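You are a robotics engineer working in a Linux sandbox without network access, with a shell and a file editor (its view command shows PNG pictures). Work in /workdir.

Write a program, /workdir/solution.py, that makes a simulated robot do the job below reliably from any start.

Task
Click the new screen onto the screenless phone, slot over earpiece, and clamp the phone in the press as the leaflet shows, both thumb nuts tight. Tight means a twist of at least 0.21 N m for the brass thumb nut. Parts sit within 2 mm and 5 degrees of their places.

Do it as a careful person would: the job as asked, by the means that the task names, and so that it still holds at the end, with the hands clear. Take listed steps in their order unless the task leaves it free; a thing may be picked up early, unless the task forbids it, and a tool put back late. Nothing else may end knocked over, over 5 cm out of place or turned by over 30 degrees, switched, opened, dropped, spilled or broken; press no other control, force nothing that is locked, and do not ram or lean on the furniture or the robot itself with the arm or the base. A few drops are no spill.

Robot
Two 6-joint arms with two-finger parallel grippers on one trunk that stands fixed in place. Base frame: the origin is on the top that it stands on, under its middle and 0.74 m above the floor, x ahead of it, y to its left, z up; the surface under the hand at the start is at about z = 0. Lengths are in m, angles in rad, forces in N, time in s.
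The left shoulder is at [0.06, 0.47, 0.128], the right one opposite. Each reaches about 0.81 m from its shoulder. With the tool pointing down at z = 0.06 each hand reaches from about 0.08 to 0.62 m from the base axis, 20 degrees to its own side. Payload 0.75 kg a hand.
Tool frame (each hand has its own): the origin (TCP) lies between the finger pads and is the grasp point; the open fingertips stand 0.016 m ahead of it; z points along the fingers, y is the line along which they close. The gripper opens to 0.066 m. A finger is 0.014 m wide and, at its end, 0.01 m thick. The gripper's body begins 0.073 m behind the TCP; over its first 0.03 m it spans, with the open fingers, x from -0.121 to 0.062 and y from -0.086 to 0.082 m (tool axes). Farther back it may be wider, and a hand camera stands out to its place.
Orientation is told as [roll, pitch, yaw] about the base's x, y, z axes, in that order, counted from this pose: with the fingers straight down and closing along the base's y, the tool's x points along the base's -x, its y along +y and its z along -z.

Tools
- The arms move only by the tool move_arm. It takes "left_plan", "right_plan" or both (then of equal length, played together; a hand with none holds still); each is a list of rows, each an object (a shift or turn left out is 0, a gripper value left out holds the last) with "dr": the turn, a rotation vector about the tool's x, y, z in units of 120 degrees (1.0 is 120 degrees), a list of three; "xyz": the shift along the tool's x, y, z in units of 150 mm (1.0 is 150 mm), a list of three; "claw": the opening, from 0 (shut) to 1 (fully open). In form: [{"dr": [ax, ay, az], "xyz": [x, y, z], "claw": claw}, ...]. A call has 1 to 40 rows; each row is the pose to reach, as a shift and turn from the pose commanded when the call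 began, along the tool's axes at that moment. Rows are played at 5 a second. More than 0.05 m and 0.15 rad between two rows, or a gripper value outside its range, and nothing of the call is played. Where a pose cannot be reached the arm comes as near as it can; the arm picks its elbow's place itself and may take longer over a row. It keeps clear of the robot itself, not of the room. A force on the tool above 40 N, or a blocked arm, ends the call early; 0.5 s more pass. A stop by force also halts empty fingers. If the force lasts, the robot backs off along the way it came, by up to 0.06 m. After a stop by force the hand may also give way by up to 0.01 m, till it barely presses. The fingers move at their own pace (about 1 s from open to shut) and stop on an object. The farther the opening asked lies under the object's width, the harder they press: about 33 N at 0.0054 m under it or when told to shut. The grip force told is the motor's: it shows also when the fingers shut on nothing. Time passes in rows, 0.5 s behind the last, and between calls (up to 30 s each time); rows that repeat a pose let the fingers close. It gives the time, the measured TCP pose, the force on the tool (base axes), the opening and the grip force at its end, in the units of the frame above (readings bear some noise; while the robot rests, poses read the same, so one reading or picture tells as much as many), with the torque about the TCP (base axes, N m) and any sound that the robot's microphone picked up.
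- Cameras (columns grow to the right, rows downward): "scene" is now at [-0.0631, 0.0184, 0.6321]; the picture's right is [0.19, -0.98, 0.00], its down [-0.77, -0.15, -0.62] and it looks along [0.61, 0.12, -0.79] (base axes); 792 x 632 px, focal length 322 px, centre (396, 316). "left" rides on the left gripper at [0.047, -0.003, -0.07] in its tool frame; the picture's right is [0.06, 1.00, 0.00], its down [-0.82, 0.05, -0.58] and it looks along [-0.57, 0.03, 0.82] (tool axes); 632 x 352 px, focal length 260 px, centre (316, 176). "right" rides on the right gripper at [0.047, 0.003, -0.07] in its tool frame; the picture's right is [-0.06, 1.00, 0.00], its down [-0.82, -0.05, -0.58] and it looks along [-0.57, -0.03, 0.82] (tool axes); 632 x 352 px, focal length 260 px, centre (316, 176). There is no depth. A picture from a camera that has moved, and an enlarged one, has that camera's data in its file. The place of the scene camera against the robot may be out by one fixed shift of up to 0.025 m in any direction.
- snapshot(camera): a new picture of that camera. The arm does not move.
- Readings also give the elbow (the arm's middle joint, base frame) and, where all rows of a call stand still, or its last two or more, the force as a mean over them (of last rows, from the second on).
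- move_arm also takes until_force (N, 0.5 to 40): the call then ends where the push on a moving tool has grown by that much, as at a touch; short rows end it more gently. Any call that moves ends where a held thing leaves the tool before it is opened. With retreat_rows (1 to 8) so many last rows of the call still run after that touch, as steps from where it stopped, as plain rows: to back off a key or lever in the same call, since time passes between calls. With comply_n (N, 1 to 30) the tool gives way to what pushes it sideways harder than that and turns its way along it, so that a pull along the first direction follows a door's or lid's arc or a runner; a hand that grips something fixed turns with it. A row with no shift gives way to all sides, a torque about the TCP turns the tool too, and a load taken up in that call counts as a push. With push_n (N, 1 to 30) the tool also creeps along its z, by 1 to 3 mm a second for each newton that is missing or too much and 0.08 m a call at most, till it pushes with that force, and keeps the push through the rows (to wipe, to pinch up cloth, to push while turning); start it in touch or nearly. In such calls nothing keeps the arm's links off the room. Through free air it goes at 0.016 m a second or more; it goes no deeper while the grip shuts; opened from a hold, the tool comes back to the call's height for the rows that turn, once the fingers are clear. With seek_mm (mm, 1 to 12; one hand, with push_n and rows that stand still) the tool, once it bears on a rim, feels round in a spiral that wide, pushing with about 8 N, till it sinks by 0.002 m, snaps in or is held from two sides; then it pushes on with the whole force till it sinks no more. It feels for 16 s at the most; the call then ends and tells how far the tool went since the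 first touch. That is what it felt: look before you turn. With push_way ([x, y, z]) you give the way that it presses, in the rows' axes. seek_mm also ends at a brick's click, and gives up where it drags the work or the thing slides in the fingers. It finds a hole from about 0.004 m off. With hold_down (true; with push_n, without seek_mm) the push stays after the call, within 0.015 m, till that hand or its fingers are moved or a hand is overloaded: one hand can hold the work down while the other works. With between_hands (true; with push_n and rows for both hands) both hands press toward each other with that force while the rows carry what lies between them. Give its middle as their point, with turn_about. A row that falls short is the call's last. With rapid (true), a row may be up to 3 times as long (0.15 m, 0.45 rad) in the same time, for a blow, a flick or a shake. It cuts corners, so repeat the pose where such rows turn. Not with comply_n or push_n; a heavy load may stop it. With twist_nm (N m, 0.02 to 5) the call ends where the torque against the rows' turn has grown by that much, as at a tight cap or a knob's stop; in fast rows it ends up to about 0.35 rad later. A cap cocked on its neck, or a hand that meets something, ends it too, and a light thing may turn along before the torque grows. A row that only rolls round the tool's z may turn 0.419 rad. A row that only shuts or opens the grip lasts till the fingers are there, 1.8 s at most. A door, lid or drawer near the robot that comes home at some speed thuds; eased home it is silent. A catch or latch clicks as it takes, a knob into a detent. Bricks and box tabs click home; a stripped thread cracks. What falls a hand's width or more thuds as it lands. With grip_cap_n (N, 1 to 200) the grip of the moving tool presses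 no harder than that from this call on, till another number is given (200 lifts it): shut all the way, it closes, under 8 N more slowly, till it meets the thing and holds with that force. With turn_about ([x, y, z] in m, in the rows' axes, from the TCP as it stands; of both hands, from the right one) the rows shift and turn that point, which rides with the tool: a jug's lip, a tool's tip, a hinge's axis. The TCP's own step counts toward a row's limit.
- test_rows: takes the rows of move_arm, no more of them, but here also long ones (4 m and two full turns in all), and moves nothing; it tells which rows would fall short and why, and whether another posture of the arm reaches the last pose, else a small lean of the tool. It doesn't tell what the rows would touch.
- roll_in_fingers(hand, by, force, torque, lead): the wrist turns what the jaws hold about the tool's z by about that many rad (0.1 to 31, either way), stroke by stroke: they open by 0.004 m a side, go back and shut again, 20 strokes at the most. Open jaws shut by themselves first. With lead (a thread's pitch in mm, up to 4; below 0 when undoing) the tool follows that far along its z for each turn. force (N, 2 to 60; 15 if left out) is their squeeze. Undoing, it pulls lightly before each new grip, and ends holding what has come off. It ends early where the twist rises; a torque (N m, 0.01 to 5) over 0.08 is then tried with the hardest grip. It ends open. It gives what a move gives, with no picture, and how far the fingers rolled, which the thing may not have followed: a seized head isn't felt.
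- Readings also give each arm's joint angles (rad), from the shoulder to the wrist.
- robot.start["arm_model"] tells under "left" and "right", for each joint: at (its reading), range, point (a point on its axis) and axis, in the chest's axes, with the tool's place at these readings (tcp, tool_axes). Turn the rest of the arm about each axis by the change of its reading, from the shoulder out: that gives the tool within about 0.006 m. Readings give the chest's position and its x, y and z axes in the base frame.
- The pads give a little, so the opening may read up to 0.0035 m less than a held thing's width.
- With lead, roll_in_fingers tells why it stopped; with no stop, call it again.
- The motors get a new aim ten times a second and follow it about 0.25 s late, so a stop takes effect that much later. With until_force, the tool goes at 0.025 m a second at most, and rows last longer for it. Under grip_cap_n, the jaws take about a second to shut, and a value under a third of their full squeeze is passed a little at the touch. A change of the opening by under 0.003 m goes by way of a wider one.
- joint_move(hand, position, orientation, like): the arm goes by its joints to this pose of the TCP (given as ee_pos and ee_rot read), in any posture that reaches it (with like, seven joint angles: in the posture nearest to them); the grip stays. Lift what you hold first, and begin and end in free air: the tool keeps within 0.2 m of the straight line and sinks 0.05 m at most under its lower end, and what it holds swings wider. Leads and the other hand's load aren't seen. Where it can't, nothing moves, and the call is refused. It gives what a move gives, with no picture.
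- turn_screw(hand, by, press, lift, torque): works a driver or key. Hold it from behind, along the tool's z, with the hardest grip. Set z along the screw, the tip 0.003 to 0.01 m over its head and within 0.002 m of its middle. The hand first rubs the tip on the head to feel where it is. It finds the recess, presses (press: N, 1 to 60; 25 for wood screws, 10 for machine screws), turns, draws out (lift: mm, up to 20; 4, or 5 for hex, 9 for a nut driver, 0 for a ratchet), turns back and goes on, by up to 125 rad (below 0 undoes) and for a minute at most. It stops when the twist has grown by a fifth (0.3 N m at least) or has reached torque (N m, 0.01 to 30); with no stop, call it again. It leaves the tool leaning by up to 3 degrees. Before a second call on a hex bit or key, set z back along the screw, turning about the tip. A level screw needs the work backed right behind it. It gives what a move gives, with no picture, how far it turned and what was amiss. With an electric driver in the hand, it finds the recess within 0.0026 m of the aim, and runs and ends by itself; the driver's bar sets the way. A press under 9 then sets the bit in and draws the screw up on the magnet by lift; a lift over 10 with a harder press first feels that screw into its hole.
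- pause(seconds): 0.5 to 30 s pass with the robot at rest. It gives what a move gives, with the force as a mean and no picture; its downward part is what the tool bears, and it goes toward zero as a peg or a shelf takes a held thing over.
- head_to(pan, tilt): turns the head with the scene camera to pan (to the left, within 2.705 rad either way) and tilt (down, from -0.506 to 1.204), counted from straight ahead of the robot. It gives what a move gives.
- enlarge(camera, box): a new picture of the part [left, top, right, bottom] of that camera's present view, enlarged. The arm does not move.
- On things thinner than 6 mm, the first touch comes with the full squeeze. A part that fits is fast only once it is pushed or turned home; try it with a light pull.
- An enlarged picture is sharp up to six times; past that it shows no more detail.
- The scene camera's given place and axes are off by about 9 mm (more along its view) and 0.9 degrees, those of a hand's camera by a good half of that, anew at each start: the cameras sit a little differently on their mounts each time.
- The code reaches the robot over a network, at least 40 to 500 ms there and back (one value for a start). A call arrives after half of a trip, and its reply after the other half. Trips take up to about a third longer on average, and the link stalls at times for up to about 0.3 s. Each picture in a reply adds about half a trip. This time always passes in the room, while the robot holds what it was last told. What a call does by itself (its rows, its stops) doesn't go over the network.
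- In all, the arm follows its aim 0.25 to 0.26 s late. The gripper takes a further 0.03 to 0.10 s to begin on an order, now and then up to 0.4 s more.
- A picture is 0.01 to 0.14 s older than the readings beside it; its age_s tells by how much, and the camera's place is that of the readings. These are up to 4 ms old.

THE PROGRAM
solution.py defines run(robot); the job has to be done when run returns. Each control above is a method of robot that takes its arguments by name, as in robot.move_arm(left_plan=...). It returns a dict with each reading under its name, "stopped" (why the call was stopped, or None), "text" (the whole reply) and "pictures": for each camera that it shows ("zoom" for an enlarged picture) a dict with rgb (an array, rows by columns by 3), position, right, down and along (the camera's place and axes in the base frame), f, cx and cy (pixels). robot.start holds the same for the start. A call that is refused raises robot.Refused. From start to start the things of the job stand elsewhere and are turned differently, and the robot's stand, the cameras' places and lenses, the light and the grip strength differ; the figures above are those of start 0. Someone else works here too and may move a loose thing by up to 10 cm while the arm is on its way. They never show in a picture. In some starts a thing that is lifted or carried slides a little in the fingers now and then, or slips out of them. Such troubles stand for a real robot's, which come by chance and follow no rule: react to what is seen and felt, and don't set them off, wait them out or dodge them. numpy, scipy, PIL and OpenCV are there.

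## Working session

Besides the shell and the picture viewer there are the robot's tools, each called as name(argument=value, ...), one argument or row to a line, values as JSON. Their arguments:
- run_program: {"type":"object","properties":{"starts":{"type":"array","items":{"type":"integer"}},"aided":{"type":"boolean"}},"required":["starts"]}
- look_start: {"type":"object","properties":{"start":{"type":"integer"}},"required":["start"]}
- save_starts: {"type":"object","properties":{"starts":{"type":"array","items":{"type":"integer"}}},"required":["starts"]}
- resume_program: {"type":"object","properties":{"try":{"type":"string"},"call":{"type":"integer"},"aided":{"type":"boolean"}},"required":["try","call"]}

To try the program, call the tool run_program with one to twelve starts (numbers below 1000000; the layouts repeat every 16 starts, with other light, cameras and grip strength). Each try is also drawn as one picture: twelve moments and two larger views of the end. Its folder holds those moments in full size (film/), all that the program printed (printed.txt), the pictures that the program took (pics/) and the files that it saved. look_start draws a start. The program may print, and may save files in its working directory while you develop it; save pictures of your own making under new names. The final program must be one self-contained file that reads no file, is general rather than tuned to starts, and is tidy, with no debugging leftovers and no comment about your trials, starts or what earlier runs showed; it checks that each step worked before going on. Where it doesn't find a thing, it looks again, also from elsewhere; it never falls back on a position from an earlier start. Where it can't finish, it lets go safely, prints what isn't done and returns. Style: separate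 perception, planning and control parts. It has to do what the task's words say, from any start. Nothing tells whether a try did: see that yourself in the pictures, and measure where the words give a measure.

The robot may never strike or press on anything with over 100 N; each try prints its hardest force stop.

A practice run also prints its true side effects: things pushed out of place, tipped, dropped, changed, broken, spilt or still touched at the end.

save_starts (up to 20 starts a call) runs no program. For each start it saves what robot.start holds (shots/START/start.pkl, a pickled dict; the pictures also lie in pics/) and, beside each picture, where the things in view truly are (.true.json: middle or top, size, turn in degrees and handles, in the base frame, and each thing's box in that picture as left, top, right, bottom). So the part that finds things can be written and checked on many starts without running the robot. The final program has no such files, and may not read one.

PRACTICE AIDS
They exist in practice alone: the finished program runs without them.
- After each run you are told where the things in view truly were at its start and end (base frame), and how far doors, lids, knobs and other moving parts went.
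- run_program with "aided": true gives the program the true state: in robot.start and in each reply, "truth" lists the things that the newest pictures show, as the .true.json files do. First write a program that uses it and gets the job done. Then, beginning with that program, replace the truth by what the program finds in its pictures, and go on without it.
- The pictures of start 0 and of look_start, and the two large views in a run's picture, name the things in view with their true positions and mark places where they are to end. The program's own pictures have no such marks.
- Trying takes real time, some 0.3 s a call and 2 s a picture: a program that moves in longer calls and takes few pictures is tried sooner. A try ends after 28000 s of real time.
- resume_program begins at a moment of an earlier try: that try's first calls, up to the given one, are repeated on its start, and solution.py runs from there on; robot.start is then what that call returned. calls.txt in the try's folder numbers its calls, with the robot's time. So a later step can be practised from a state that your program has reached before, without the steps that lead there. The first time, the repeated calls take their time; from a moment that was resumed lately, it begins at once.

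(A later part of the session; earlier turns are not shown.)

```bash
cd /workdir; cat src/e_control.py
```

```text
# =============================================================================
# Control
# =============================================================================

DOWN = np.diag([-1.0, 1.0, -1.0, 1.0])
JOINTS = [0, 1, 3, 4, 5, 6]
WAIST, SHOULDER, FOREARM, PITCH, ROLL = 0, 1, 3, 4, 5
TRAVEL_HEIGHT = 0.115


class Chain:
    """The kinematics of one arm."""

    def __init__(self, start, side):
        model, chest = start['arm_model'][side], np.array(start['chest position'])
        self.at = np.array(model['at'])[JOINTS]
        self.limits = np.array(model['range'])[JOINTS]
        self.points = np.array(model['point'])[JOINTS] + chest
        self.axes = np.array(model['axis'])[JOINTS]
        self.axes /= np.linalg.norm(self.axes, axis=1, keepdims=True)
        self.home = pose(model['tcp'] + chest, Rotation.from_matrix(np.array(model['tool_axes']).T).as_rotvec())
        self.shoulder = self.points[SHOULDER]
        self.clockwise = -np.sign(self.axes[ROLL, 2])
        self.wrist = apply(inv(self.home), self.points[PITCH])

    def forward(self, q):
        """The tool's pose and its Jacobian, in the tool's axes."""
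        T, points, axes = np.eye(4), [], []
        for point, axis, angle in zip(self.points, self.axes, q - self.at):
            points.append(apply(T, point))
            axes.append(T[:3, :3] @ axis)
            turn = pose(turn=axis * angle)
            turn[:3, 3] = point - turn[:3, :3] @ point
            T = T @ turn
        T, axes = T @ self.home, np.array(axes)
        return T, np.vstack([(np.cross(axes, T[:3, 3] - points) @ T[:3, :3]).T, (axes @ T[:3, :3]).T])

    def pose(self, q):
        return self.forward(q)[0]

    def inverse(self, T, q=None):
        q = self.guess(T) if q is None else q.copy()
        for _ in range(30):
            now, J = self.forward(q)
            miss = between(now, T)
            if norm(miss) < 1e-6:
                break
            step = np.linalg.solve(J.T @ J + 1e-5 * np.eye(6), J.T @ miss)
            q += step * min(1, 0.4 / np.abs(step).max())
        return q

    def guess(self, T):
        """The start posture, with the waist and the roll turned toward a pose."""
        (x0, y0), (x1, y1) = (self.points[PITCH] - self.shoulder)[:2], (apply(T, self.wrist) - self.shoulder)[:2]
        swing = wrap(np.arctan2(y1, x1) - np.arctan2(y0, x0))
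        q = self.at.copy()
        q[WAIST] += swing * np.sign(self.axes[WAIST, 2])
        q[ROLL] = wrap(q[ROLL] - self.clockwise * (yaw_of(T) - yaw_of(self.home) - swing))
        return q

    def stretch(self, T):
        """The distance from the shoulder to the wrist with the tool at a pose."""
        return norm(apply(T, self.wrist) - self.shoulder)

    def radius(self, q):
        return norm((self.pose(q)[:3, 3] - self.shoulder)[:2])


class HandError:
    """Learns how the true hand differs from its reading: by joint offsets, a shift, and a local rest."""

    OFFSETS = np.array([0.012, 0.012, 0.012, 0.025, 0.025, 0.04])
    LOCAL, OLD, NEW = spread(2, 2, 0.7, 0.7), spread(1.5, 1.5, 0.6, 0.6), spread(0.02, 0.02, 0.01, 0.01)

    def __init__(self, chain):
        self.chain = chain
        self.places, self.errors, self.weights = [], [], None

    def describe(self, q):
        T, J = self.chain.forward(q)
        return q, np.c_[J * self.OFFSETS, np.vstack([T[:3, :3].T * 5 * MM, np.zeros((3, 3))])]

    def covariance(self, a, b):
        return a[1] @ b[1].T + np.exp(-(norm(a[0] - b[0]) / 0.5) ** 2) * np.diag(self.LOCAL ** 2)

    def learn(self, q, error):
        older = [k for k, place in enumerate(self.places) if norm(place[0] - q) > 0.06][-25:]
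        self.places = [self.places[k] for k in older] + [self.describe(q)]
        self.errors = [self.errors[k] for k in older] + [error]
        K = np.block([[self.covariance(a, b) for b in self.places] for a in self.places])
        noise = np.concatenate([self.OLD] * len(older) + [self.NEW])
        self.weights = np.linalg.solve(K + np.diag(noise ** 2), np.concatenate(self.errors))

    def at(self, q):
        if not self.places:
            return np.zeros(6)
        here = self.describe(q)
        return np.hstack([self.covariance(here, place) for place in self.places]) @ self.weights


class Arm:
    """Moves one soft arm so that its true hand comes to the pose asked for.

    The joints sag, stick and then jump. Each aim therefore leads its joint by
    the friction, and fine moves are repeated until the readings are right.
    """

    JUMP = 0.002

    def __init__(self, robot, side, sounds):
        self.robot, self.side, self.sounds = robot, side, sounds
        self.chain = Chain(robot.start, side)
        self.error = HandError(self.chain)
        self.hand = Body('hand', gripper_shape())
        self.blades = [Body('blade', blade_shape(k), parent=self.hand) for k in (-1, 1)]
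        self.bulk = [self.hand] + self.blades
        self.q = np.array(robot.start[side + '_joint angles'])[JOINTS]
        self.reply = None
        self.read(robot.start)
        self.aim, self.bias, self.load = self.q.copy(), np.zeros(6), 0.0
        self.camera = Body('camera', parent=self.hand)
        self.camera.put(camera_pose(robot.start['pictures'][side]))
        self.mount = self.camera.local
        self.finger_views = []
        self.calibrate_camera(View(robot.start['pictures'][side], self.camera))
        self.parked = False

    # ----- readings -----

    def read(self, reply):
        if reply is not self.reply:
            self.sounds += re.findall('[a-z]+', reply.get('heard') or '')
        self.reply = reply
        turn = Rotation.from_euler('xyz', reply[self.side + '_ee_rot']).as_rotvec()
        self.q = self.chain.inverse(pose(reply[self.side + '_ee_pos'], turn) @ DOWN,
                                    np.array(reply[self.side + '_joint angles'])[JOINTS])
        self.gap = reply[self.side + '_finger_gap']
        self.hand.local = self.true_pose(self.q)
        for k, blade in zip((-1, 1), self.blades):
            blade.local = pose((0, k * self.gap / 2, 0))

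    def true_pose(self, q):
        return moved(self.chain.pose(q), self.error.at(q))

    def joints_for(self, T, near=None):
        q = self.chain.inverse(T, near)
        for _ in range(3):
            q = self.chain.inverse(T @ inv(moved(np.eye(4), self.error.at(q))), q)
        return q

    def learn(self):
        """Take the hand's present, measured pose as true."""
        self.error.learn(self.q, between(self.chain.pose(self.q), self.hand.world))

    def picture(self):
        return View(self.robot.snapshot(camera=self.side)['pictures'][self.side], self.camera)

    def calibrate_camera(self, view):
        """Find how the camera sits on the hand, from the fingers that it sees."""
        fingers = [Body('finger', finger_shape(k), blade.local, self.hand) for k, blade in zip((-1, 1), self.blades)]
        self.finger_views += [(view, finger) for finger in fingers]
        self.camera.local = self.mount
        Fit(self.finger_views, {self.camera: spread(4.5, 5, 0.35, 0.35)}, []).search((4, 2, 1)).refine()

    # ----- moves -----

    def sag(self, q):
        T = self.chain.pose(q)
        outward = (T[:3, 3] - self.chain.shoulder)[:2]
        lean = T[:2, 2] @ outward / norm(outward)
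        shoulder = (42 + 6.5 * self.load) * norm(outward) - 2.5
        return np.array([0, shoulder, 8.5 + 0.8 * self.load, 0, 8 * lean, 0]) * 1e-3 + self.bias

    def friction(self, q):
        return np.array([2.3, 3.5 + 23 * self.chain.radius(q), 7.5, 3.5, 4, 4]) * 1e-3

    def command(self, control, **arguments):
        try:
            self.read(control(**arguments))
        except self.robot.Refused as refusal:
            raise Trouble('the %s arm refused a move (%s)' % (self.side, refusal))

    def play(self, aims, claw=None, **options):
        """Send joint aims as rows. Tells whether they ran to their end; a stop is a trouble unless the options ask for one."""
        self.parked = False
        for k in range(0, len(aims), 40):
            origin, rows = self.chain.pose(self.aim), []
            for aim in aims[k:k + 40]:
                step = between(origin, self.chain.pose(aim))
                rows.append({'xyz': (step[:3] / 0.15).tolist(), 'dr': (step[3:] / (120 * DEG)).tolist()})
            if claw is not None:
                rows[0]['claw'] = claw
            self.command(self.robot.move_arm, **{self.side + '_plan': rows}, **options)
            self.aim = aim
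            stop = self.reply['stopped'] or ('out of reach' in self.reply['text'] and 'out of reach')
            if stop:
                self.rest()
                demand(options, 'the %s arm was %s' % (self.side, stop.split(';')[0]))
                return False
        return True

    def move_by_joints(self, aim):
        """Set the aim outright. Rows only shift it."""
        T = self.chain.pose(aim)
        self.command(self.robot.joint_move, hand=self.side, position=T[:3, 3].tolist(),
                     orientation=Rotation.from_matrix((T @ DOWN)[:3, :3]).as_euler('xyz').tolist(),
                     like=list(self.reply[self.side + '_joint angles']))
        self.aim = aim

    def rest(self):
        """After a stop, whose place is not told: aim so that the arm stays where it is."""
        self.aim = self.q.copy()
        self.move_by_joints(self.q - self.sag(self.q))

    def spaced(self, aims, stride):
        """The aims with others between them, so that no row is too long."""
        out, last = [], self.aim
        for aim in aims:
            step = between(self.chain.pose(last), self.chain.pose(aim))
            count = int(max(norm(step[:3]) / stride, norm(step[3:]) / 0.12, np.abs(aim - last).max() / 0.12)) + 1
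            out += [last + (aim - last) * (k + 1) / count for k in range(count)]
            last = aim
        return out

    def follow(self, way, stride, claw=None, rest=True, **options):
        """Go along joint readings. At the end the aim lets the joints rest, unless they are to push on."""
        aims, anchor, sense = [], self.q, np.zeros(6)
        for q in way:
            moves = np.abs(q - anchor) > 0.0012
            sense, anchor = np.where(moves, np.sign(q - anchor), sense), np.where(moves, q, anchor)
            aims.append(q - self.sag(q) + sense * self.friction(q))
        last = way[-1] - self.sag(way[-1]) if rest else aims[-1]
        self.play(self.spaced(aims, stride) + [aims[-1], last], claw, **options)

    def line(self, start, target, stride):
        """Joint readings along the straight way from a posture to a pose."""
        origin, way = self.true_pose(start), [start]
        step = between(origin, target)
        count = int(max(norm(step[:3]) / stride, norm(step[3:]) / 0.1)) + 1
        for k in range(count):
            way.append(self.joints_for(moved(origin, step * (k + 1) / count), way[-1]))
        return way[1:]

    def go(self, *targets, stride=14 * MM, **options):
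        """Go straight to each pose in turn."""
        way = [self.q]
        for target in targets:
            way += self.line(way[-1], target, stride)
        self.follow(way[1:], 30 * MM, **options)

    def travel(self, *targets, claw=None, lack=lambda T: TRAVEL_HEIGHT - T[2, 3]):
        """Up, over the poses and clear of the mast, and down to the last. lack(pose) tells how much higher the way must lie."""
        def lifted(T):
            return raised(T, max(lack(T), 0))

        up = self.line(self.q, lifted(self.hand.world), 10 * MM)
        tops = [self.joints_for(lifted(T)) for T in targets]
        across = [up[-1]]
        for goal in [self.clear_of_mast(q) for q in across + tops] + tops[-1:]:
            across += list(np.linspace(across[-1], goal, int(np.abs(goal - across[-1]).max() / 0.02) + 2)[1:])
        across = [self.joints_for(lifted(self.true_pose(q)), q) for q in self.thinned(across)]
        self.follow(self.thinned([self.q] + up) + across + self.line(tops[-1], targets[-1], 20 * MM), 45 * MM, claw)

    def thinned(self, way):
        """The way after its first posture, with as few rows as a calm pace allows."""
        out = [way[0]]
        for q, after in zip(way[1:], way[2:]):
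            step = between(self.chain.pose(out[-1]), self.chain.pose(after))
            if norm(step[:3]) > 32 * MM or norm(step[3:]) > 0.115:
                out.append(q)
        return out[1:] + [way[-1]]

    def clear_of_mast(self, q):
        q = q.copy()
        while norm(self.chain.pose(q)[:2, 3]) < 0.21:
            q[WAIST] -= 0.02
        return q

    def park(self):
        """Go out of the way, to where the arm hides nothing."""
        if not self.parked:
            place = pose((0.3, self.chain.shoulder[1], 0.22)) @ DOWN
            if self.hand.world[2, 3] < 0.2:
                self.travel(place)
            self.move_by_joints(self.chain.inverse(place))
            self.parked = True

    def nudge(self, miss):
        """Lessen miss(q), a vector in m, with the joints that promise most for their jumps."""
        now = miss(self.q)
        J = np.array([miss(self.q + 1e-3 * unit) - now for unit in np.eye(6)]).T / 1e-3
        options = []
        for chosen in list(product((False, True), repeat=6))[1:]:
            step, part = np.zeros(6), J[:, chosen]
            step[list(chosen)] = -np.linalg.solve(part.T @ part + 4e-4 * np.eye(sum(chosen)), part.T @ now)
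            if np.all(np.abs(step[list(chosen)]) > 0.0013):
                options.append((norm(now + J @ step) ** 2 + norm(part * self.JUMP) ** 2, step))
        if options:
            step = min(options, key=lambda option: option[0])[1]
            goal = self.q + step
            self.follow([goal], 30 * MM)
            self.bias += 0.2 * (step != 0) * np.clip(self.q - goal, -0.005, 0.005)

    def settle(self, miss, good, tries):
        """Nudge until good(miss) holds."""
        for _ in range(tries):
            if good(miss(self.q)):
                return True
            self.nudge(miss)
        return good(miss(self.q))

    def by_shoulder(self, q, height):
        """The posture that lies higher by the shoulder's turn alone."""
        return q - np.eye(6)[SHOULDER] * height / self.chain.radius(q)

    def sink(self, depth, **options):
        """Go down by the shoulder alone, while the other joints stick where they are."""
        self.follow([self.by_shoulder(self.q, -depth * k) for k in (0.3, 0.65, 1)], 30 * MM, **options)

    def wipe(self, shift, force):
        """Press down on what is just below, and keep pressing along a level shift."""
        way = self.line(self.q, shifted(self.hand.world, shift), max(3.5 * MM, norm(shift) / 26))
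        down = -self.chain.pose(self.aim)[2, :3]
        self.follow([self.q] * 9 + way, 30 * MM, push_n=force, push_way=down.tolist())
        self.rest()

    @property
    def wound(self):
        """How far the wrist is rolled from its middle, clockwise from above."""
        return self.chain.clockwise * self.q[ROLL]

    @property
    def roll_lag(self):
        """How far the wrist's roll trails its aim, clockwise from above."""
        return self.chain.clockwise * self.aim[ROLL] - self.wound

    def roll_to(self, angle, gap=None, **options):
        """Turn the hand about its own axis, after opening to a gap if one is given. Tells whether it got there."""
        turn = np.eye(6)[ROLL] * (self.chain.clockwise * angle - self.aim[ROLL])
        aims = list(np.linspace(self.aim, self.aim + turn, int(norm(turn) / 0.4) + 2))
        return self.play(aims if gap else aims[1:], gap and gap / FULL_GAP, **options)

    def grip(self, gap):
        """Open to a gap, or shut with 0."""
        self.play([self.aim], claw=min(gap / FULL_GAP, 1.0))
```

```bash
cd /workdir; cat src/f_plan.py
```

```text
# =============================================================================
# Planning
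# =============================================================================

Move = namedtuple('Move', 'cost arm source grasp goal scrapes', defaults=[False])

# Of each part in the press: how high its underside lies when it is seated and when it enters its guide,
# and how high the things under the fingertips stand. Then how far the fingertips should reach below its
# underside for a firm hold, how closely it must be lined up, and its weight (N).
Handling = namedtuple('Handling', 'seat entry ledge depth play weight')
HANDLING = {name: Handling(*np.array(sizes) * MM, weight) for name, sizes, weight in [
    ('mould', (14.0, 61.0, 14.0, 3.0, 1.0), 1.0), ('phone', (22.0, 26.0, 14.0, 4.5, 0.85), 0.8),
    ('screen', (28.5, 29.5, 28.7, 6.5, 0.6), 0.2), ('pad', (29.5, 61.0, 29.5, 3.5, 1.0), 1.1),
    ('plate', (37.5, 61.0, 37.5, 2.5, 1.0), 3.0), ('nut', (55.3, 61.0, 47.5, -2.0, 0.9), 0.7)]}
PLATE_TOP = 47.5 * MM
LONGEST_STRETCH, TABLE_FRONT = 0.59, 0.53
TIP_CORNERS = FINGER_TIP + np.array([[-4.8, 0, 0], [4.8, 0, 0]]) * MM
FINGER_PAD = FINGER_TIP - (0, 0, 4 * MM)
WHEEL_MIDDLE = np.array([0, 0, 9.9]) * MM


def opening_for(part):
    return min(part.shape.width + 14 * MM, FULL_GAP)


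def tool_over(yaw, lean, height, centre=FINGER_TIP):
    """The tool's pose with a point of it over the origin, and with the fingertips at a height."""
    turn = flat(0, 0, 0, yaw) @ DOWN @ pose(turn=(0, lean, 0))
    return shifted(turn, (*-apply(turn, centre)[:2], height - apply(turn, TIP_CORNERS)[:, 2].min()))


def grasp_pose(part, yaw, lean, along, depth):
    """The tool's pose in a part's axes. A nut is held on the wrist's own axis."""
    return shifted(tool_over(yaw, lean, -depth, FINGER_TIP * (part.shape.symmetry > 0, 1, 1)), (along, 0, 0))


def is_upset(part):
    """Whether this is a nut that lies on its rim or on its back."""
    return not part.shape.symmetry and tilt_of(part.world) > 45 * DEG


def alike(part, T):
    """All poses in which a part lies just as it does at T."""
    return [T @ flat(0, 0, 0, yaw) for yaw in np.arange(0, 2 * np.pi - 0.01, part.shape.symmetry or 15 * DEG)]


def cloud(shape, spacing=7 * MM):
    """Points all over a shape's solids."""
    points = []
    for corners in shape.corners:
        for k, a in enumerate(corners):
            points += [np.linspace(a, b, int(norm(a - b) / spacing) + 2) for b in corners[:k]]
    return np.unique((np.vstack(points) / (3 * MM)).round(), axis=0) * 3 * MM


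def finger_sweep(part, margin):
    """Points on the fingers all along their way from open to shut on a part, in the tool's axes."""
    return np.array([(x, k * (gap / 2 + y), FINGER_TIP[2] - h)
                     for gap in np.linspace(part.shape.width, opening_for(part), 3) for k in (-1, 1)
                     for h in np.array([0, 8, 16, 28, 40]) * MM for y in (0.1 * h, 2.8 * MM + 0.45 * h + margin)
                     for x in np.linspace(TIP_CORNERS[0, 0] - 0.35 * h - margin, TIP_CORNERS[1, 0] + 0.22 * h + margin, 4)])


class Planner:
    """Chooses the arm and the grasp that take a part from where it is to where it belongs."""

    LEANS = np.array([0, 5, -5, 10, -10, 15, -15, 20, -20, 25, -25, 30, -30]) * DEG
    TIPS = np.array([(32, -52), (-46, 36), (25, -40), (-30, 32), (12, -45), (-15, 36), (0, -50), (0, 0)]) * DEG

    def __init__(self, bench, arms):
        self.bench, self.arms = bench, arms
        self.body_points = cloud(gripper_shape())

    def reach_cost(self, arm, T):
        stretch = arm.chain.stretch(raised(T, max(TRAVEL_HEIGHT - T[2, 3], 0)))
        roll = abs(arm.chain.guess(T)[ROLL])
        if stretch > LONGEST_STRETCH or roll > 2.8:
            return np.inf
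        near_leaflet = apply(T, self.body_points[::20])[:, 0].max() - 0.5
        return 80 * max(stretch - 0.56, 0) + 0.3 * roll + 30 * max(near_leaflet, 0)

    @staticmethod
    def joints_allow(arm, T):
        for target in (T, raised(T, max(TRAVEL_HEIGHT - T[2, 3], 0))):
            q = arm.chain.inverse(target)
            inside = np.all((q > arm.chain.limits[:, 0] + 0.08) & (q < arm.chain.limits[:, 1] - 0.08))
            if not inside or q[PITCH] < 0.3 or norm(between(arm.chain.pose(q), target)) > 1e-4:
                return False
        return True

    def crowding(self, part, T):
        """The cost of the gripper's body coming near the things other than a part."""
        room = self.bench.room(apply(T, self.body_points), [part])
        return max(6 - room / MM, 0) ** 2 / 5 if room > 0 else np.inf

    def moves(self, part, goals):
        """The possible moves with the firmest hold, the cheapest first, as far as reach can tell."""
        found = []
        alongs = {'phone': [0, 15, -15, 30, -30], 'screen': [0, 15, -15, 30, -30], 'nut': [0]}.get(part.name, [0, 12, -12])
        sources = alike(part, part.world)
        yaws = (0, np.pi) if part.shape.symmetry > np.pi else (0,)
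        for arm, yaw, lean, along in product(self.arms, yaws, self.LEANS, alongs):
            grasp = grasp_pose(part, yaw, lean, along * MM, HANDLING[part.name].depth)
            starts = sorted((self.reach_cost(arm, T @ grasp), k) for k, T in enumerate(sources))[:12]
            if starts[0][0] < np.inf:
                ends = sorted((self.reach_cost(arm, T @ grasp), k) for k, T in enumerate(goals))[:2]
                awkward = 0.08 * abs(lean) / DEG + 0.06 * abs(along)
                found += [Move(awkward + a + b, arm, sources[k], grasp, goals[j]) for a, k in starts for b, j in ends]
        return sorted((move for move in found if move.cost < np.inf), key=lambda move: move.cost)

    def rise_for(self, part, points):
        """How far points must rise to be above all things but a part."""
        return (self.bench.ground(points, [part]) - points[:, 2]).max()

    def fitted(self, part, move, sweeps):
        """The move with the fingertips no deeper than what lies under them allows. It is void if too little is held then."""
        rise, wide_rise = (self.rise_for(part, apply(move.source @ move.grasp, sweep)) / move.source[2, 2] for sweep in sweeps)
        if part.shape.top + HANDLING[part.name].depth - rise < min(0.7 * part.shape.top, 4.5 * MM):
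            return move._replace(cost=np.inf)
        cost = move.cost + 0.1 * (max(rise, 0) + max(wide_rise, 0)) / MM
        return move._replace(grasp=raised(move.grasp, max(rise, 0)), cost=cost, scrapes=rise > -1.2 * MM)

    def best(self, part, goals, avoid=()):
        """The best move that the joints allow and that leaves room for the fingers and the gripper, or None."""
        best, sweeps = Move(np.inf, *[None] * 4), [finger_sweep(part, margin * MM) for margin in (1.5, 6)]
        for move in self.moves(part, goals)[:400]:
            if move.cost >= best.cost:
                break
            move = self.fitted(part, move, sweeps)
            start, end = move.source @ move.grasp, move.goal @ move.grasp
            if move.cost < best.cost and self.joints_allow(move.arm, start) and self.joints_allow(move.arm, end):
                cost = move.cost + self.crowding(part, start) + self.crowding(part, end)
                cost += 1.5 * sum(norm(between(start, tried) * (1, 1, 1, 0.05, 0.05, 0.05)) < 6 * MM for tried in avoid)
                if cost < best.cost:
                    best = move._replace(cost=cost)
        return best if best.cost < np.inf else None

    def ways_out(self, part, without):
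        """Level shifts, the shortest first, that take a part past everything to flat ground with room for the fingers."""
        sole, lengths = apply(part.world, part.shape.sole(1.5 * MM)), np.arange(1, 41) * 5 * MM
        strips = [(x * MM, k * (part.shape.width / 2 + y * MM), 0) for x in (-20, 0, 20) for y in (10, 20) for k in (-1, 1)]
        berth = apply(level_over(part, 0), np.vstack([part.shape.sole(-4 * MM), strips]))
        highest = np.maximum(sole[:, 2], self.bench.ground(sole, without)) + 1 * MM
        found = []
        for angle in yaw_of(part.world) + np.arange(24) * 15 * DEG:
            shifts = lengths[:, None] * (np.cos(angle), np.sin(angle), 0)
            under, round_about = (self.bench.ground((points + shifts[:, None]).reshape(-1, 3), without).reshape(len(shifts), -1)
                                  for points in (sole, berth))
            passes = np.logical_and.accumulate((under <= highest).all(axis=1) & (berth[:, 0].max() + shifts[:, 0] < TABLE_FRONT))
            ends = (np.ptp(round_about, axis=1) < 0.5 * MM) & (round_about.max(axis=1) < 5 * MM) & (lengths > 18 * MM)
            found += list(shifts[passes & ends][:1])
        return sorted(found, key=norm)

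    def drag(self, part, goals):
        """The arm, the tool's pose and the shift that drag a part free, pushing no nut aside if possible. Or None."""
        lying = part.local
        starts = self.approaches(flat(*apply(lying, (0, 0, part.shape.top)), yaw_of(lying)))
        for without in ([part], [part] + [nut for nut in self.bench.nuts if nut not in self.bench.stack]):
            options = []
            for shift in self.ways_out(part, without)[:10]:
                hands = [(arm, T) for arm, T in starts
                         if self.reach_cost(arm, shifted(T, shift)) < np.inf and self.joints_allow(arm, shifted(T, shift))]
                if hands and len(options) < 4:
                    part.local = shifted(level_over(part, 3 * MM), shift)
                    move = self.best(part, goals)
                    part.local = lying
                    options.append((25 * norm(shift) + (8 if move is None else move.cost), *hands[0], shift))
            if options:
                return min(options, key=lambda option: option[0])[1:]
        return None

    def bare_spots(self, shape, side):
        """Level poses on the bare table within reach of both arms, those toward a side (y) first."""
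        spots = [flat(x, y, 0, yaw) for x in np.arange(0.12, 0.25, 0.02) for y in np.arange(-0.2, 0.21, 0.04)
                 for yaw in ((np.pi / 2, np.pi / 3, 2 * np.pi / 3) if shape.symmetry else (0,))]
        return sorted((T for T in spots if self.bench.is_bare(T, shape)), key=lambda T: norm(T[:2, 3] - (0.17, side)))

    def relay(self, part, goals):
        """A move to a bare spot from which the other arm can go on, or None."""
        moves = (self.best(part, alike(part, spot)) for spot in self.bare_spots(part.shape, 0.3 * goals[0][1, 3])[:4])
        return next((move for move in moves if move is not None), None)

    def cost_at(self, arm, part, T):
        """The cost of a far leaning tool's pose by reach, by room and by how awkward it is for the wrist."""
        cost = self.reach_cost(arm, T)
        if cost == np.inf or not self.joints_allow(arm, T):
            return np.inf
        q = arm.chain.inverse(T)
        return cost + self.crowding(part, T) + 2 * max(abs(q[FOREARM]) - 0.9, 0) + 3 * max(0.8 - q[PITCH], 0)

    def tipping(self, nut):
        """A move that tips a nut from its back to its rim, or from its rim upright, by leaning the hand over. Or None."""
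        axis, middle = nut.world[:3, 2], apply(nut.world, WHEEL_MIDDLE)
        yaws = np.arctan2(axis[1], axis[0]) + np.arange(12) * 30 * DEG
        sweeps, options = [finger_sweep(nut, margin * MM) for margin in (1.5, 5)], []
        for yaw, (first, then) in product(yaws, self.TIPS):
            start = shifted(tool_over(yaw, first, middle[2] - 5 * MM, FINGER_PAD), middle * (1, 1, 0))
            rise, wide_rise = (self.rise_for(nut, apply(start, sweep)) for sweep in sweeps)
            grasp = inv(nut.world) @ raised(start, max(rise + 2 * MM, 0))
            left = tilt_of(tool_over(0, then, 0) @ inv(grasp))
            if abs(start[:3, 1] @ axis) < 0.2 and rise < 2.5 * MM:
                cost = 0.03 * max(left / DEG - 20, 0) + 6 * (left > 62 * DEG) + 6 * (left > 106 * DEG) + 0.1 * max(wide_rise, 0) / MM
                options += [(cost + self.cost_at(arm, nut, nut.world @ grasp), arm, grasp, then) for arm in self.arms]
        best, spots = Move(np.inf, *[None] * 4), self.bare_spots(nut.shape, middle[1])[:36:2]
        for cost, arm, grasp, lean in sorted(options, key=lambda option: option[0])[:8]:
            for spot, yaw in product(spots if cost < best.cost else (), yaws):
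                goal = spot @ tool_over(yaw, lean, 0, FINGER_PAD) @ inv(grasp)
                goal = raised(goal, -nut.shape.lowest(goal))
                again = shifted(tool_over(yaw, 0, 10 * MM), spot[:3, 3])
                total = cost + self.reach_cost(arm, again) + 3 * norm(spot[:2, 3] - middle[:2])
                if total < best.cost:
                    total += self.cost_at(arm, nut, goal @ grasp)
                    best = min(best, Move(total, arm, nut.world, grasp, goal), key=lambda move: move.cost)
        return best if best.cost < np.inf else None

    def approaches(self, spot, centre=FINGER_TIP):
        """Arms and tool poses with the fingertips at a level pose, the easiest first."""
        options = []
        for arm, yaw, lean in product(self.arms, np.arange(0, 360, 30) * DEG, self.LEANS):
            T = spot @ tool_over(yaw, lean, 0, centre)
            options.append((self.reach_cost(arm, T) + 0.08 * abs(lean) / DEG + 1.2 * abs(np.sin(yaw)), arm, T))
        options = sorted((option for option in options if option[0] < np.inf), key=lambda option: option[0])[:16]
        options = [(cost + self.crowding(None, T), arm, T) for cost, arm, T in options if self.joints_allow(arm, T)]
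        return [option[1:] for option in sorted(options, key=lambda option: option[0]) if option[0] < np.inf]

    def staging(self, arm, part, entry):
        """Poses that take a held part over open ground to beside the press, where a fall does the least harm."""
        x, y, _ = (part.world - self.bench.press.world)[:3, 3]
        beyond = x > 0 and abs(y) < 0.1 + part.shape.length / 2
        for beside in ([85 * MM, 45 * MM] if beyond else []) + [max(-85 * MM, 0.2 - entry[0, 3])]:
            stage = shifted(entry, (beside, 0, 0))
            corner = shifted(stage, (0, np.clip((part.world - entry)[1, 3], -0.19, 0.19), 0))
            way = [T for T in (corner, stage) if self.reach_cost(arm, T @ inv(part.local)) < np.inf]
            if way and way[-1] is stage:
                return way
        return [stage]

    def touch(self, part, x, y):
        """The arm and the tool's pose with which shut fingers press on a point of a part's top."""
        options = self.approaches(flat(*apply(part.world, (x, y, part.shape.top)), yaw_of(part.world)))
        demand(options, 'the %s is out of reach' % part.name)
        return options[0]

    def lookouts(self, x, y):
        """Arms and tool poses, from two sides at most, from which a hand's camera looks down on a spot."""
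        options = self.approaches(flat(x, y, 0.15, 0), centre=(-0.05, 0, 0.16))
        return options[:1] + [option for option in options if option[1][:3, 0] @ options[0][1][:3, 0] < 0.6][:1]

    def turner(self, nut):
        """The arm that reaches a nut best with an upright hand, and that hand's pose in mid-stroke."""
        T = flat(*nut.world[:2, 3], PLATE_TOP, 0) @ grasp_pose(nut, 0, 0, 0, -6.5 * MM)
        arm = min(self.arms, key=lambda arm: arm.chain.stretch(T))
        return arm, T @ pose(turn=(0, 0, -arm.chain.clockwise * arm.chain.guess(T)[ROLL]))
```

```bash
cd /workdir; sed -n 1,300p src/g_job.py
```

```text
# =============================================================================
# The job
# =============================================================================

def offset_from(seat, part):
    """How a part lies against the nearest of the poses that are as good as its seat."""
    return min((between(T, part.world) for T in alike(part, seat)), key=lambda off: abs(off[5]))


def is_near(part, seat):
    off = offset_from(seat, part)
    return norm(off[:2]) < 10 * MM and norm(off[3:]) < 15 * DEG


def sits(part, seat):
    off = offset_from(seat, part)
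    level = norm(off[3:5]) < (2 if part.shape.symmetry else 8) * DEG
    return level and norm(off[:2]) < 1.6 * MM and off[2] < 2 * MM and (abs(off[5]) < 3 * DEG or not part.shape.symmetry)


class Handler:
    """Picks parts up and puts them down, with one arm at a time."""

    ATTEMPTS = 16
    CARRY_HEIGHT = 48 * MM
    SPOTS = [(0.3, 0.3), (0.3, -0.3), (0.14, 0.2), (0.14, -0.2), (0.44, 0.16), (0.44, -0.16), (0.24, 0.0),
             (0.44, 0.44), (0.44, -0.44), (0.0, 0.24), (0.0, -0.24)]

    def __init__(self, arms, bench, planner):
        self.arms, self.bench, self.planner = arms, bench, planner

    def make_room_for(self, arm):
        for other in self.arms:
            if other is not arm:
                other.park()

    def locate(self, part):
        """Find a part anew: with the arms out of the way, else from above where it was last, else all over the bench."""
        bench = self.bench
        self.make_room_for(None)
        bench.new_overview()
        if bench.find(part, fallen=True):
            return
        for x, y in [part.world[:2, 3]] + self.SPOTS:
            for arm, place in self.planner.lookouts(x, y):
                self.make_room_for(arm)
                arm.travel(place, claw=1.0)
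                if bench.find(part, arm.picture(), (x - 0.13, x + 0.13, y - 0.13, y + 0.13), fallen=True):
                    return
        raise Trouble('the %s is not to be seen' % part.name)

    # ----- picking up -----

    def look_at_loose(self, arm, part, wide):
        demand(self.bench.sight_part(arm, part, wide), 'the %s is not where it was' % part.name)

    def pick(self, part, move):
        arm = move.arm
        part.local = move.source
        over = (22 * MM if is_upset(part) else part.shape.top - apply(move.grasp, TIP_CORNERS)[:, 2].min()) + 7 * MM
        across = (part.world @ move.grasp)[:3, 1]
        along = np.cross(across, (0, 0, 1)) / np.hypot(*across[:2])
        up = np.cross(along, across)

        def target(height):
            return shifted(part.world @ move.grasp, height * up)

        def bring_to(height, sideways, upward, tries):
            scales = np.array([along * (0.3 if part.shape.symmetry else 1), across, up * sideways / upward])

            def miss(q):
                T = arm.true_pose(q)
                return np.r_[scales @ apply(T - target(height), FINGER_TIP), between(target(0), T)[3:] * (0.11, 0.04, 0.04)]
            arm.settle(miss, lambda m: np.abs(m).max() < sideways, tries)

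        self.make_room_for(arm)
        arm.travel(raised(target(0), 60 * MM), claw=opening_for(part) / FULL_GAP)
        self.look_at_loose(arm, part, wide=True)
        arm.go(target(over))
        self.look_at_loose(arm, part, wide=False)
        bring_to(over, max((opening_for(part) - part.shape.width) / 2 - 2.2 * MM, 1.3 * MM) / 1.5, 4 * MM, 5)
        last = 1.5 * MM * move.scrapes
        arm.go(target(last), stride=5 * MM)
        demand((arm.hand.world - target(last))[2, 3] < 4.5 * MM, 'the fingers find no room beside the %s' % part.name)
        bring_to(last, 1.8 * MM, (1.5 if move.scrapes else 1) * MM, 3)
        if move.scrapes:
            arm.sink((arm.hand.world - target(0))[2, 3] + 2 * MM, rest=False)
        arm.grip(0)
        demand(self.holds(arm, part), 'the fingers missed the %s' % part.name)
        part.attach(arm.hand)
        arm.load = HANDLING[part.name].weight

    @staticmethod
    def holds(arm, part):
        return -5 * MM < arm.gap - part.shape.width < 2 * MM

    @staticmethod
    def overhang(part):
        """How far the fingertips reach below a held part."""
        return -apply(inv(part.local), TIP_CORNERS)[:, 2].min()

    def carry(self, arm, part, *places):
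        """Take a held part by way of poses: low over the bench, and above the studs."""
        points = np.vstack([apply(part.local, cloud(part.shape, 15 * MM)), FINGER_TIP, *arm.hand.shape.corners])

        def lack(T):
            x, y, z = apply(inv(self.bench.press.world) @ T, points).T
            away = np.hypot(np.maximum(np.abs(x) - STUD_X, 0), y)
            return (np.clip(STUD_TOP + 50 * MM - away, self.CARRY_HEIGHT, STUD_TOP + 14 * MM) - z).max()

        arm.travel(*(place @ inv(part.local) for place in places), lack=lack)

    # ----- putting down -----

    def look_at_held(self, arm, part, wide=False):
        demand(self.holds(arm, part), 'the %s slipped' % part.name)
        demand(self.bench.sight_stack(arm, part, wide), 'the %s is not to be seen in the hand' % part.name)

    def look_at_placed(self, arm, part, wide=False):
        demand(self.bench.sight_stack(arm, part, wide), 'the %s is not to be seen in the press' % part.name)

    def bring_over(self, arm, part, entry):
        """Bring a held part over its place in the press. Unless it comes from there, the first look is from beside."""
        def hand(height, beside=0.0):
            return shifted(entry(), (beside, 0, height)) @ inv(part.local)

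        if norm(between(entry(), part.world) * (1, 1, 0, 0.05, 0.05, 0.05)) < 15 * MM:
            arm.go(raised(arm.hand.world, max(entry()[2, 3] - part.world[2, 3], 0) + 8 * MM))
            self.look_at_held(arm, part, wide=True)
            arm.go(hand(4 * MM))
        else:
            self.carry(arm, part, *self.planner.staging(arm, part, raised(entry(), max(55 * MM - entry()[2, 3], 0))))
            self.look_at_held(arm, part, wide=True)
            arm.go(hand(11 * MM, (part.world - entry())[0, 3]), hand(11 * MM), hand(4 * MM))

    def line_up(self, arm, part, entry):
        """Hold the part a little above its entry, so that sinking by the shoulder brings it there."""
        ends = np.array([[-0.42, 0, 0], [0.42, 0, 0]]) * part.shape.length * (part.shape.symmetry > 0)

        def miss(q):
            held = arm.true_pose(q) @ part.local
            above = held[2, 3] - entry()[2, 3]
            off = apply(arm.true_pose(arm.by_shoulder(q, -above)) @ part.local, ends) - apply(entry(), ends)
            return np.r_[off[:, :2].ravel(), 0.3 * (above - 4 * MM), 0.03 * held[:2, 2]]

        def within(share):
            return lambda m: max(norm(m[:2]), norm(m[2:4]), *np.abs(m[4:])) < share * HANDLING[part.name].play

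        for lap in range(4):
            arm.settle(miss, within(1.0 if lap else 1.3), 6)
            self.look_at_held(arm, part)
            if within(1.15 + 0.1 * lap)(miss(arm.q)):
                return
        demand(within(2)(miss(arm.q)), 'the %s does not line up' % part.name)

    def enter(self, arm, part, entry, end):
        """Start a held part into its guide, if it has one, on its way down to the pose end()."""
        ends = [[-0.42 * part.shape.length, 0, 0], [0.42 * part.shape.length, 0, 0]]
        for _ in range(3):
            self.line_up(arm, part, entry)
            for most in (12 * MM, 5 * MM):
                arm.sink(min(part.world[2, 3] - end()[2, 3] + 0.5 * MM, most))
                if (entry() - end())[2, 3] < 3 * MM:
                    return
                self.look_at_held(arm, part)
                if apply(part.world, ends)[:, 2].max() < entry()[2, 3] - 1.5 * MM:
                    return
            arm.go(raised(entry(), 4 * MM) @ inv(part.local))
        raise Trouble('the %s does not go in' % part.name)

    def slide_down(self, arm, part, end):
        """Lower a part along its guide. Where it binds, set it straight and go on."""
        def miss(q):
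            off = between(end(), arm.true_pose(q) @ part.local)
            return np.r_[off[:2], 0.05 * off[3:]]

        for attempt in range(4):
            if part.world[2, 3] < end()[2, 3] + 2.5 * MM:
                return
            if attempt:
                arm.follow([arm.q], 30 * MM)
                self.look_at_held(arm, part)
                arm.settle(miss, lambda m: np.abs(m).max() < 0.6 * MM, 3)
            arm.go(raised(end(), -0.5 * MM) @ inv(part.local), stride=6 * MM)

    @staticmethod
    def let_go(arm, part):
        part.attach(None)
        arm.grip(arm.gap + 7 * MM)
        arm.load = 0.0
        arm.go(raised(arm.hand.world, 35 * MM))

    def place(self, arm, part, seat):
        """Put a held part in the press, as far down as the fingertips can follow it."""
        sizes = HANDLING[part.name]

        def no_lower_than(height):
            return raised(seat(), max(height, sizes.ledge + 1 * MM + self.overhang(part)) - sizes.seat)

        entry, end = partial(no_lower_than, sizes.entry), partial(no_lower_than, sizes.seat)
        self.bring_over(arm, part, entry)
        self.enter(arm, part, entry, end)
        self.slide_down(arm, part, end)
        self.let_go(arm, part)
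        part.local = raised(part.local, max(sizes.seat - part.world[2, 3], -10 * MM))
        self.look_at_placed(arm, part)

    def set_down(self, arm, part, place):
        """Lay a held part on the bench."""
        place = raised(place, max(-apply(place @ inv(part.local), TIP_CORNERS)[:, 2].min(), -2 * MM))
        self.carry(arm, part, raised(place, 15 * MM))
        arm.go(place @ inv(part.local), stride=4 * MM)
        self.let_go(arm, part)

    def back_out(self, part, source):
        """After a trouble: put the part back if it is still held, and leave the hands empty."""
        for arm in self.arms:
            if part.rides_on(arm.hand) and arm.gap > 10 * MM:
                try:
                    self.set_down(arm, part, source)
                except Trouble as trouble:
                    print('While putting the %s back: %s.' % (part.name, trouble))
        self.bench.forget(part)
        for arm in self.arms:
            arm.load = 0.0
            if not arm.parked:
                arm.grip(max(opening_for(part), arm.gap))

    # ----- pressing -----

    def press_on(self, part, along, done=lambda: False):
        """Press on a part in the press with shut fingers, harder and harder until done() holds."""
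        arm, T = self.planner.touch(part, along, 0)
        self.make_room_for(arm)
        arm.travel(raised(T, 15 * MM), claw=0.0)
        self.look_at_placed(arm, part)
        arm.go(raised(T, 3 * MM))
        arm.settle(lambda q: (arm.true_pose(q) - T)[:2, 3], lambda m: norm(m) < 3 * MM, 2)
        for depth in (10 * MM, 13 * MM):
            arm.sink(depth, rest=False)
            if done():
                break
        arm.go(raised(T, 30 * MM))
        self.look_at_placed(arm, part)

    def press_home(self, part, seat):
        """Press on the higher end of a slab that hangs on the studs. Tells whether the part sits then."""
        for _ in range(2 if part.shape.length > 2 * STUD_X else 0):
            if sits(part, seat) or norm((part.world - seat)[:2, 3]) > 3 * MM or part.world[2, 3] > STUD_TOP - 5 * MM:
                break
            self.press_on(part, 45 * MM * np.clip(part.world[2, 0] / (2 * DEG), -1, 1))
        return sits(part, seat)

    # ----- parts that have gone astray -----

    def inspect(self, part, seat):
        """Take a close look at a part that has been found anew."""
        arm, T = self.planner.touch(part, 0, 0)
        self.make_room_for(arm)
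        arm.travel(raised(T, 40 * MM), claw=opening_for(part) / FULL_GAP)
        seen = self.bench.sight_fallen(arm, part)
        demand(seen or not is_near(part, seat), 'the %s is not to be seen in the press' % part.name)

    def drag(self, part, arm, T, shift):
        """Drag a part by pressing on its middle with shut fingers."""
        self.make_room_for(arm)
        arm.travel(raised(T, 25 * MM), claw=0.0)
        arm.go(raised(T, 3 * MM + 10 * MM * tilt_of(part.world)))
        arm.wipe(shift * (1 + 12 * MM / norm(shift)), 2.5 + HANDLING[part.name].weight)
        arm.go(raised(arm.hand.world, 30 * MM))

    # ----- whole moves -----

    def put_aside(self, part, move):
        demand(move is not None, 'the %s is out of reach' % part.name)
        self.pick(part, move)
        self.set_down(move.arm, part, move.goal)

    def attempt(self, part, seat, missed):
        """One try at bringing a part to its seat, or into a state from which it gets there. Tells whether it sits."""
        goals = alike(part, seat())
        move = None if is_upset(part) else self.planner.best(part, goals, avoid=missed)
        hard = move is None or len(missed) >= (1 if tilt_of(part.world) > 2 * DEG else 2)
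        drag = self.planner.drag(part, goals) if hard and part.shape.symmetry and not self.lies_well(part, move) else None
        if drag is not None:
            missed.clear()
            self.drag(part, *drag)
        elif move is not None:
            missed.append(move.source @ move.grasp)
            self.pick(part, move)
            missed.clear()
            turn = inv(seat()) @ move.goal
            self.place(move.arm, part, lambda: seat() @ turn)
            return self.press_home(part, seat())
        else:
            self.put_aside(part, self.planner.tipping(part) if is_upset(part) else self.planner.relay(part, goals))
        self.bench.forget(part)
        return False

    def lies_well(self, part, move):
```

```bash
cd /workdir; sed -n 300,564p src/g_job.py
```

```text
    def lies_well(self, part, move):
        """Whether a part can be taken as it lies, though no arm reaches both it and its seat."""
        return move is None and self.planner.best(part, [part.world]) is not None and tilt_of(part.world) < 2 * DEG

    def install(self, part, seat):
        """Bring a part to the pose seat(). After a trouble, begin again from wherever it has got to."""
        missed = []
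        for _ in range(self.ATTEMPTS):
            lost = part not in self.bench.known
            if lost:
                self.locate(part)
            source = part.world
            try:
                if lost:
                    self.inspect(part, seat())
                if self.press_home(part, seat()) or self.attempt(part, seat, missed):
                    self.bench.stack.append(part)
                    return
            except Trouble as trouble:
                print('Trying again: %s.' % trouble)
                self.back_out(part, source)
        raise Trouble('the %s does not come to its place' % part.name)


class Turner:
    """Runs the nuts down their studs and tightens them, by strokes of the wrist."""

    STROKE, LAP, STEP, FINE_STEP = 4.7, 0.8, 0.27, 0.08
    WRIST_STIFFNESS, WRIST_PLAY = 8.5, 0.006
    BEARING, TIGHT, FIRM = 0.17, 0.28, 0.345
    ROOM, SEEN_DOWN = 0.35 * MM, 2.0 * MM
    OPENING = 38 * MM

    def __init__(self, bench, planner, handler):
        self.bench, self.planner, self.handler = bench, planner, handler

    def on_stud(self, k, height):
        return level_over(self.bench.press, height) @ pose((k * STUD_X, 0, 0))

    def stand_upright(self, nut, height):
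        nut.local = self.on_stud(np.sign(apply(inv(self.bench.press.world), nut.world[:3, 3])[0]), height)

    def seen_height(self, arm, nut):
        """How high the pictures show a nut above the plate."""
        counted = nut.local
        for _ in range(3):
            if self.bench.sight_nut(arm, nut):
                height, nut.local = nut.world[2, 3] - PLATE_TOP, counted
                return height
            arm.go(raised(arm.hand.world, 12 * MM) @ pose(turn=(0, 0, 0.4)))
        raise Trouble('a nut is not on its stud')

    def centre_on(self, arm, nut, tolerance):
        """Set the wrist's own axis on the nut's, however the wrist is rolled."""
        goal = apply(self.planner.turner(nut)[1], (0, 0, 13 * MM))

        def miss(q):
            T = arm.true_pose(q * (np.arange(6) != ROLL))
            return np.r_[(apply(T, (0, 0, 13 * MM)) - goal) * (1, 1, 0.5), 0.04 * T[:2, 2]]

        arm.settle(miss, lambda m: np.abs(m).max() < tolerance, 4)

    def go_to(self, nut, look):
        """Bring open fingers round a nut on its stud."""
        arm, T = self.planner.turner(nut)
        if norm((arm.hand.world - T)[:3, 3]) > 5 * MM:
            self.handler.make_room_for(arm)
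            arm.travel(raised(T, 25 * MM), claw=40 * MM / FULL_GAP)
            if look:
                self.seen_height(arm, nut)
            arm.go(raised(T, 20 * MM), T, stride=7 * MM)
        self.centre_on(arm, nut, 0.9 * MM)
        return arm

    def take_hold(self, arm, nut):
        arm.grip(0)
        demand(self.handler.holds(arm, nut), 'the fingers missed a nut')

    def twist(self, arm):
        """The twist on the nut, from the wrist's reading and from how far it trails its aim."""
        return (arm.reply[arm.side + '_torque'][2] + self.WRIST_STIFFNESS * (arm.roll_lag - self.WRIST_PLAY)) / 2

    def spin(self, arm, nut, angle):
        """Turn a free nut, clockwise or back. Tells whether it ran all the way."""
        count = int(np.ceil(abs(angle) / self.STROKE))
        end, free = angle / count / 2, True
        for _ in range(count):
            if free:
                arm.roll_to(-end, self.OPENING)
                self.centre_on(arm, nut, 1.3 * MM)
                self.take_hold(arm, nut)
                free = arm.roll_to(end, twist_nm=0.2)
                nut.local = raised(nut.local, -(arm.wound + end) * THREAD_LEAD)
        arm.roll_to(0, self.OPENING)
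        return free

    def run_down(self, nut):
        """Run a nut that lies on its thread down until it is just short of the plate."""
        start = HANDLING['nut'].seat
        self.stand_upright(nut, start if nut.world[2, 3] > start - 2 * MM else nut.world[2, 3])
        for lap in range(4):
            arm = self.go_to(nut, look=not lap)
            free = self.spin(arm, nut, max(nut.world[2, 3] - PLATE_TOP - self.ROOM, 0.1 * MM) / THREAD_LEAD)
            height = self.seen_height(arm, nut)
            if height < self.SEEN_DOWN:
                self.stand_upright(nut, PLATE_TOP + self.ROOM)
                return
            self.stand_upright(nut, PLATE_TOP + height - 1 * MM)
            if not free:
                self.spin(self.go_to(nut, look=False), nut, -np.pi)
        raise Trouble('a nut does not run down')

    def turn_on(self, nut, angle, look):
        """Turn a nut on in steps, and in fine ones once it bears. Gives the greatest twist."""
        arm = self.go_to(nut, look)
        aim, most = -angle / 2, 0.0
        arm.roll_to(aim)
        self.take_hold(arm, nut)
        while most < self.FIRM and aim < angle / 2 + (0.5 if most > self.BEARING else -0.1):
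            aim += self.FINE_STEP if most > self.BEARING else self.STEP
            arm.roll_to(aim)
            most = max(most, self.twist(arm))
        if most > self.BEARING:
            arm.roll_to(arm.wound)
        arm.grip(self.OPENING)
        return most

    def tighten(self, nuts):
        """Turn the nuts by turns, so that the plate stays level, until each withstands the twist after the other."""
        tight, look = 0, False
        for visit in range(30):
            try:
                twist = self.turn_on(nuts[visit % 2], self.LAP * (1 if visit < 10 else 2), look or visit % 8 > 5)
                tight, look = tight + 1 if twist > self.TIGHT else 0, False
            except Trouble as trouble:
                print('Trying again: %s.' % trouble)
                self.handler.make_room_for(None)
                tight, look = 0, True
            if tight == 3:
                return
        raise Trouble('a nut does not come tight')


class Job:
    """The steps of the leaflet."""

    def __init__(self, robot):
        self.robot, self.sounds = robot, []
        self.arms = [Arm(robot, side, self.sounds) for side in ('left', 'right')]
        self.bench = Bench(robot, self.arms)
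        self.planner = Planner(self.bench, self.arms)
        self.handler = Handler(self.arms, self.bench, self.planner)
        self.turner = Turner(self.bench, self.planner, self.handler)

    def get_ready(self):
        bench = self.bench
        self.handler.make_room_for(None)
        bench.survey()
        x, y = bench.press.world[:2, 3]
        for arm, beside, height in [(self.arms[0], 0.13, 0.16), (self.arms[1], -0.13, 0.16), (self.arms[0], 0.09, 0.2)]:
            self.handler.make_room_for(arm)
            arm.travel(flat(x, y + beside, height, -np.sign(beside) * np.pi / 2) @ DOWN)
            if bench.align_with_arm(arm):
                return
        raise Trouble('the hand cameras do not find the press')

    def lay_on(self, part, below, turn=0.0):
        self.handler.install(part, lambda: level_over(below, HANDLING[part.name].seat) @ flat(0, 0, 0, turn))

    def fit_mould(self):
        self.lay_on(self.bench.mould, self.bench.press)

    def fit_phone(self):
        """The earpiece goes to the left, as on the leaflet."""
        mould = self.bench.mould
        self.lay_on(self.bench.phone, mould, 0 if np.sin(yaw_of(mould.world)) < 0 else np.pi)

    def lay_screen(self):
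        self.lay_on(self.bench.screen, self.bench.phone)

    def clicked(self):
        return [sound for sound in self.sounds if sound in ('snap', 'pop')][-1:] == ['snap']

    def click_screen(self):
        screen = self.bench.screen
        for _ in range(3):
            try:
                for along in (0, 35 * MM, -35 * MM):
                    self.handler.press_on(screen, along, self.clicked)
                    if self.clicked():
                        return
            except Trouble as trouble:
                print('While pressing on the screen: %s.' % trouble)
            if self.clicked():
                return
            print('Trying again: the screen does not click.')
            self.bench.forget(screen)
            self.lay_screen()
        raise Trouble('the screen does not click')

    def fit_pad(self):
        self.lay_on(self.bench.pad, self.bench.press)

    def fit_plate(self):
        self.lay_on(self.bench.plate, self.bench.press)

    def pair_nuts(self):
        """Each nut with the stud that it is brought to most easily."""
        for nut in self.bench.nuts:
            if nut not in self.bench.known:
                self.handler.locate(nut)

        def cost(nut, k):
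            move = self.planner.best(nut, alike(nut, self.turner.on_stud(k, HANDLING['nut'].seat)))
            return 20 if move is None else move.cost

        return min((list(zip(self.bench.nuts, sides)) for sides in ((1, -1), (-1, 1))),
                   key=lambda pairs: sum(cost(*pair) for pair in pairs))

    def fit_nut(self, nut, k):
        for _ in range(3):
            self.handler.install(nut, lambda: self.turner.on_stud(k, HANDLING['nut'].seat))
            try:
                return self.turner.run_down(nut)
            except Trouble as trouble:
                print('Trying again: %s.' % trouble)
                self.handler.back_out(nut, nut.world)
        raise Trouble('a nut does not run down')

    def fit_nuts(self):
        for nut, k in self.pair_nuts():
            self.fit_nut(nut, k)

    def tighten_nuts(self):
        self.turner.tighten([body for body in reversed(self.bench.stack) if body in self.bench.nuts])
        demand(self.clicked(), 'the screen has come loose')

    def steps(self):
        return [('look at the bench', self.get_ready), ('put the mould on the studs', self.fit_mould),
                ('lay the phone in the mould', self.fit_phone), ('lay the screen on the phone', self.lay_screen),
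                ('click the screen on', self.click_screen), ('lay the pad on', self.fit_pad),
                ('lay the plate on', self.fit_plate), ('run the nuts down', self.fit_nuts),
                ('tighten the nuts', self.tighten_nuts)]

    def withdraw(self):
        """Open the fingers and take the hands away."""
        for arm in self.arms:
            try:
                if not arm.parked:
                    arm.grip(max(arm.gap + 7 * MM, 40 * MM))
                arm.park()
            except Trouble as trouble:
                print('While withdrawing: %s.' % trouble)


def run(robot):
    job = Job(robot)
    steps = job.steps()
    for k, (_, step) in enumerate(steps):
        try:
            step()
        except Trouble as trouble:
            print('Stopped: %s. Not done: %s.' % (trouble, ', '.join(name for name, _ in steps[k:])))
            break
    job.withdraw()
```

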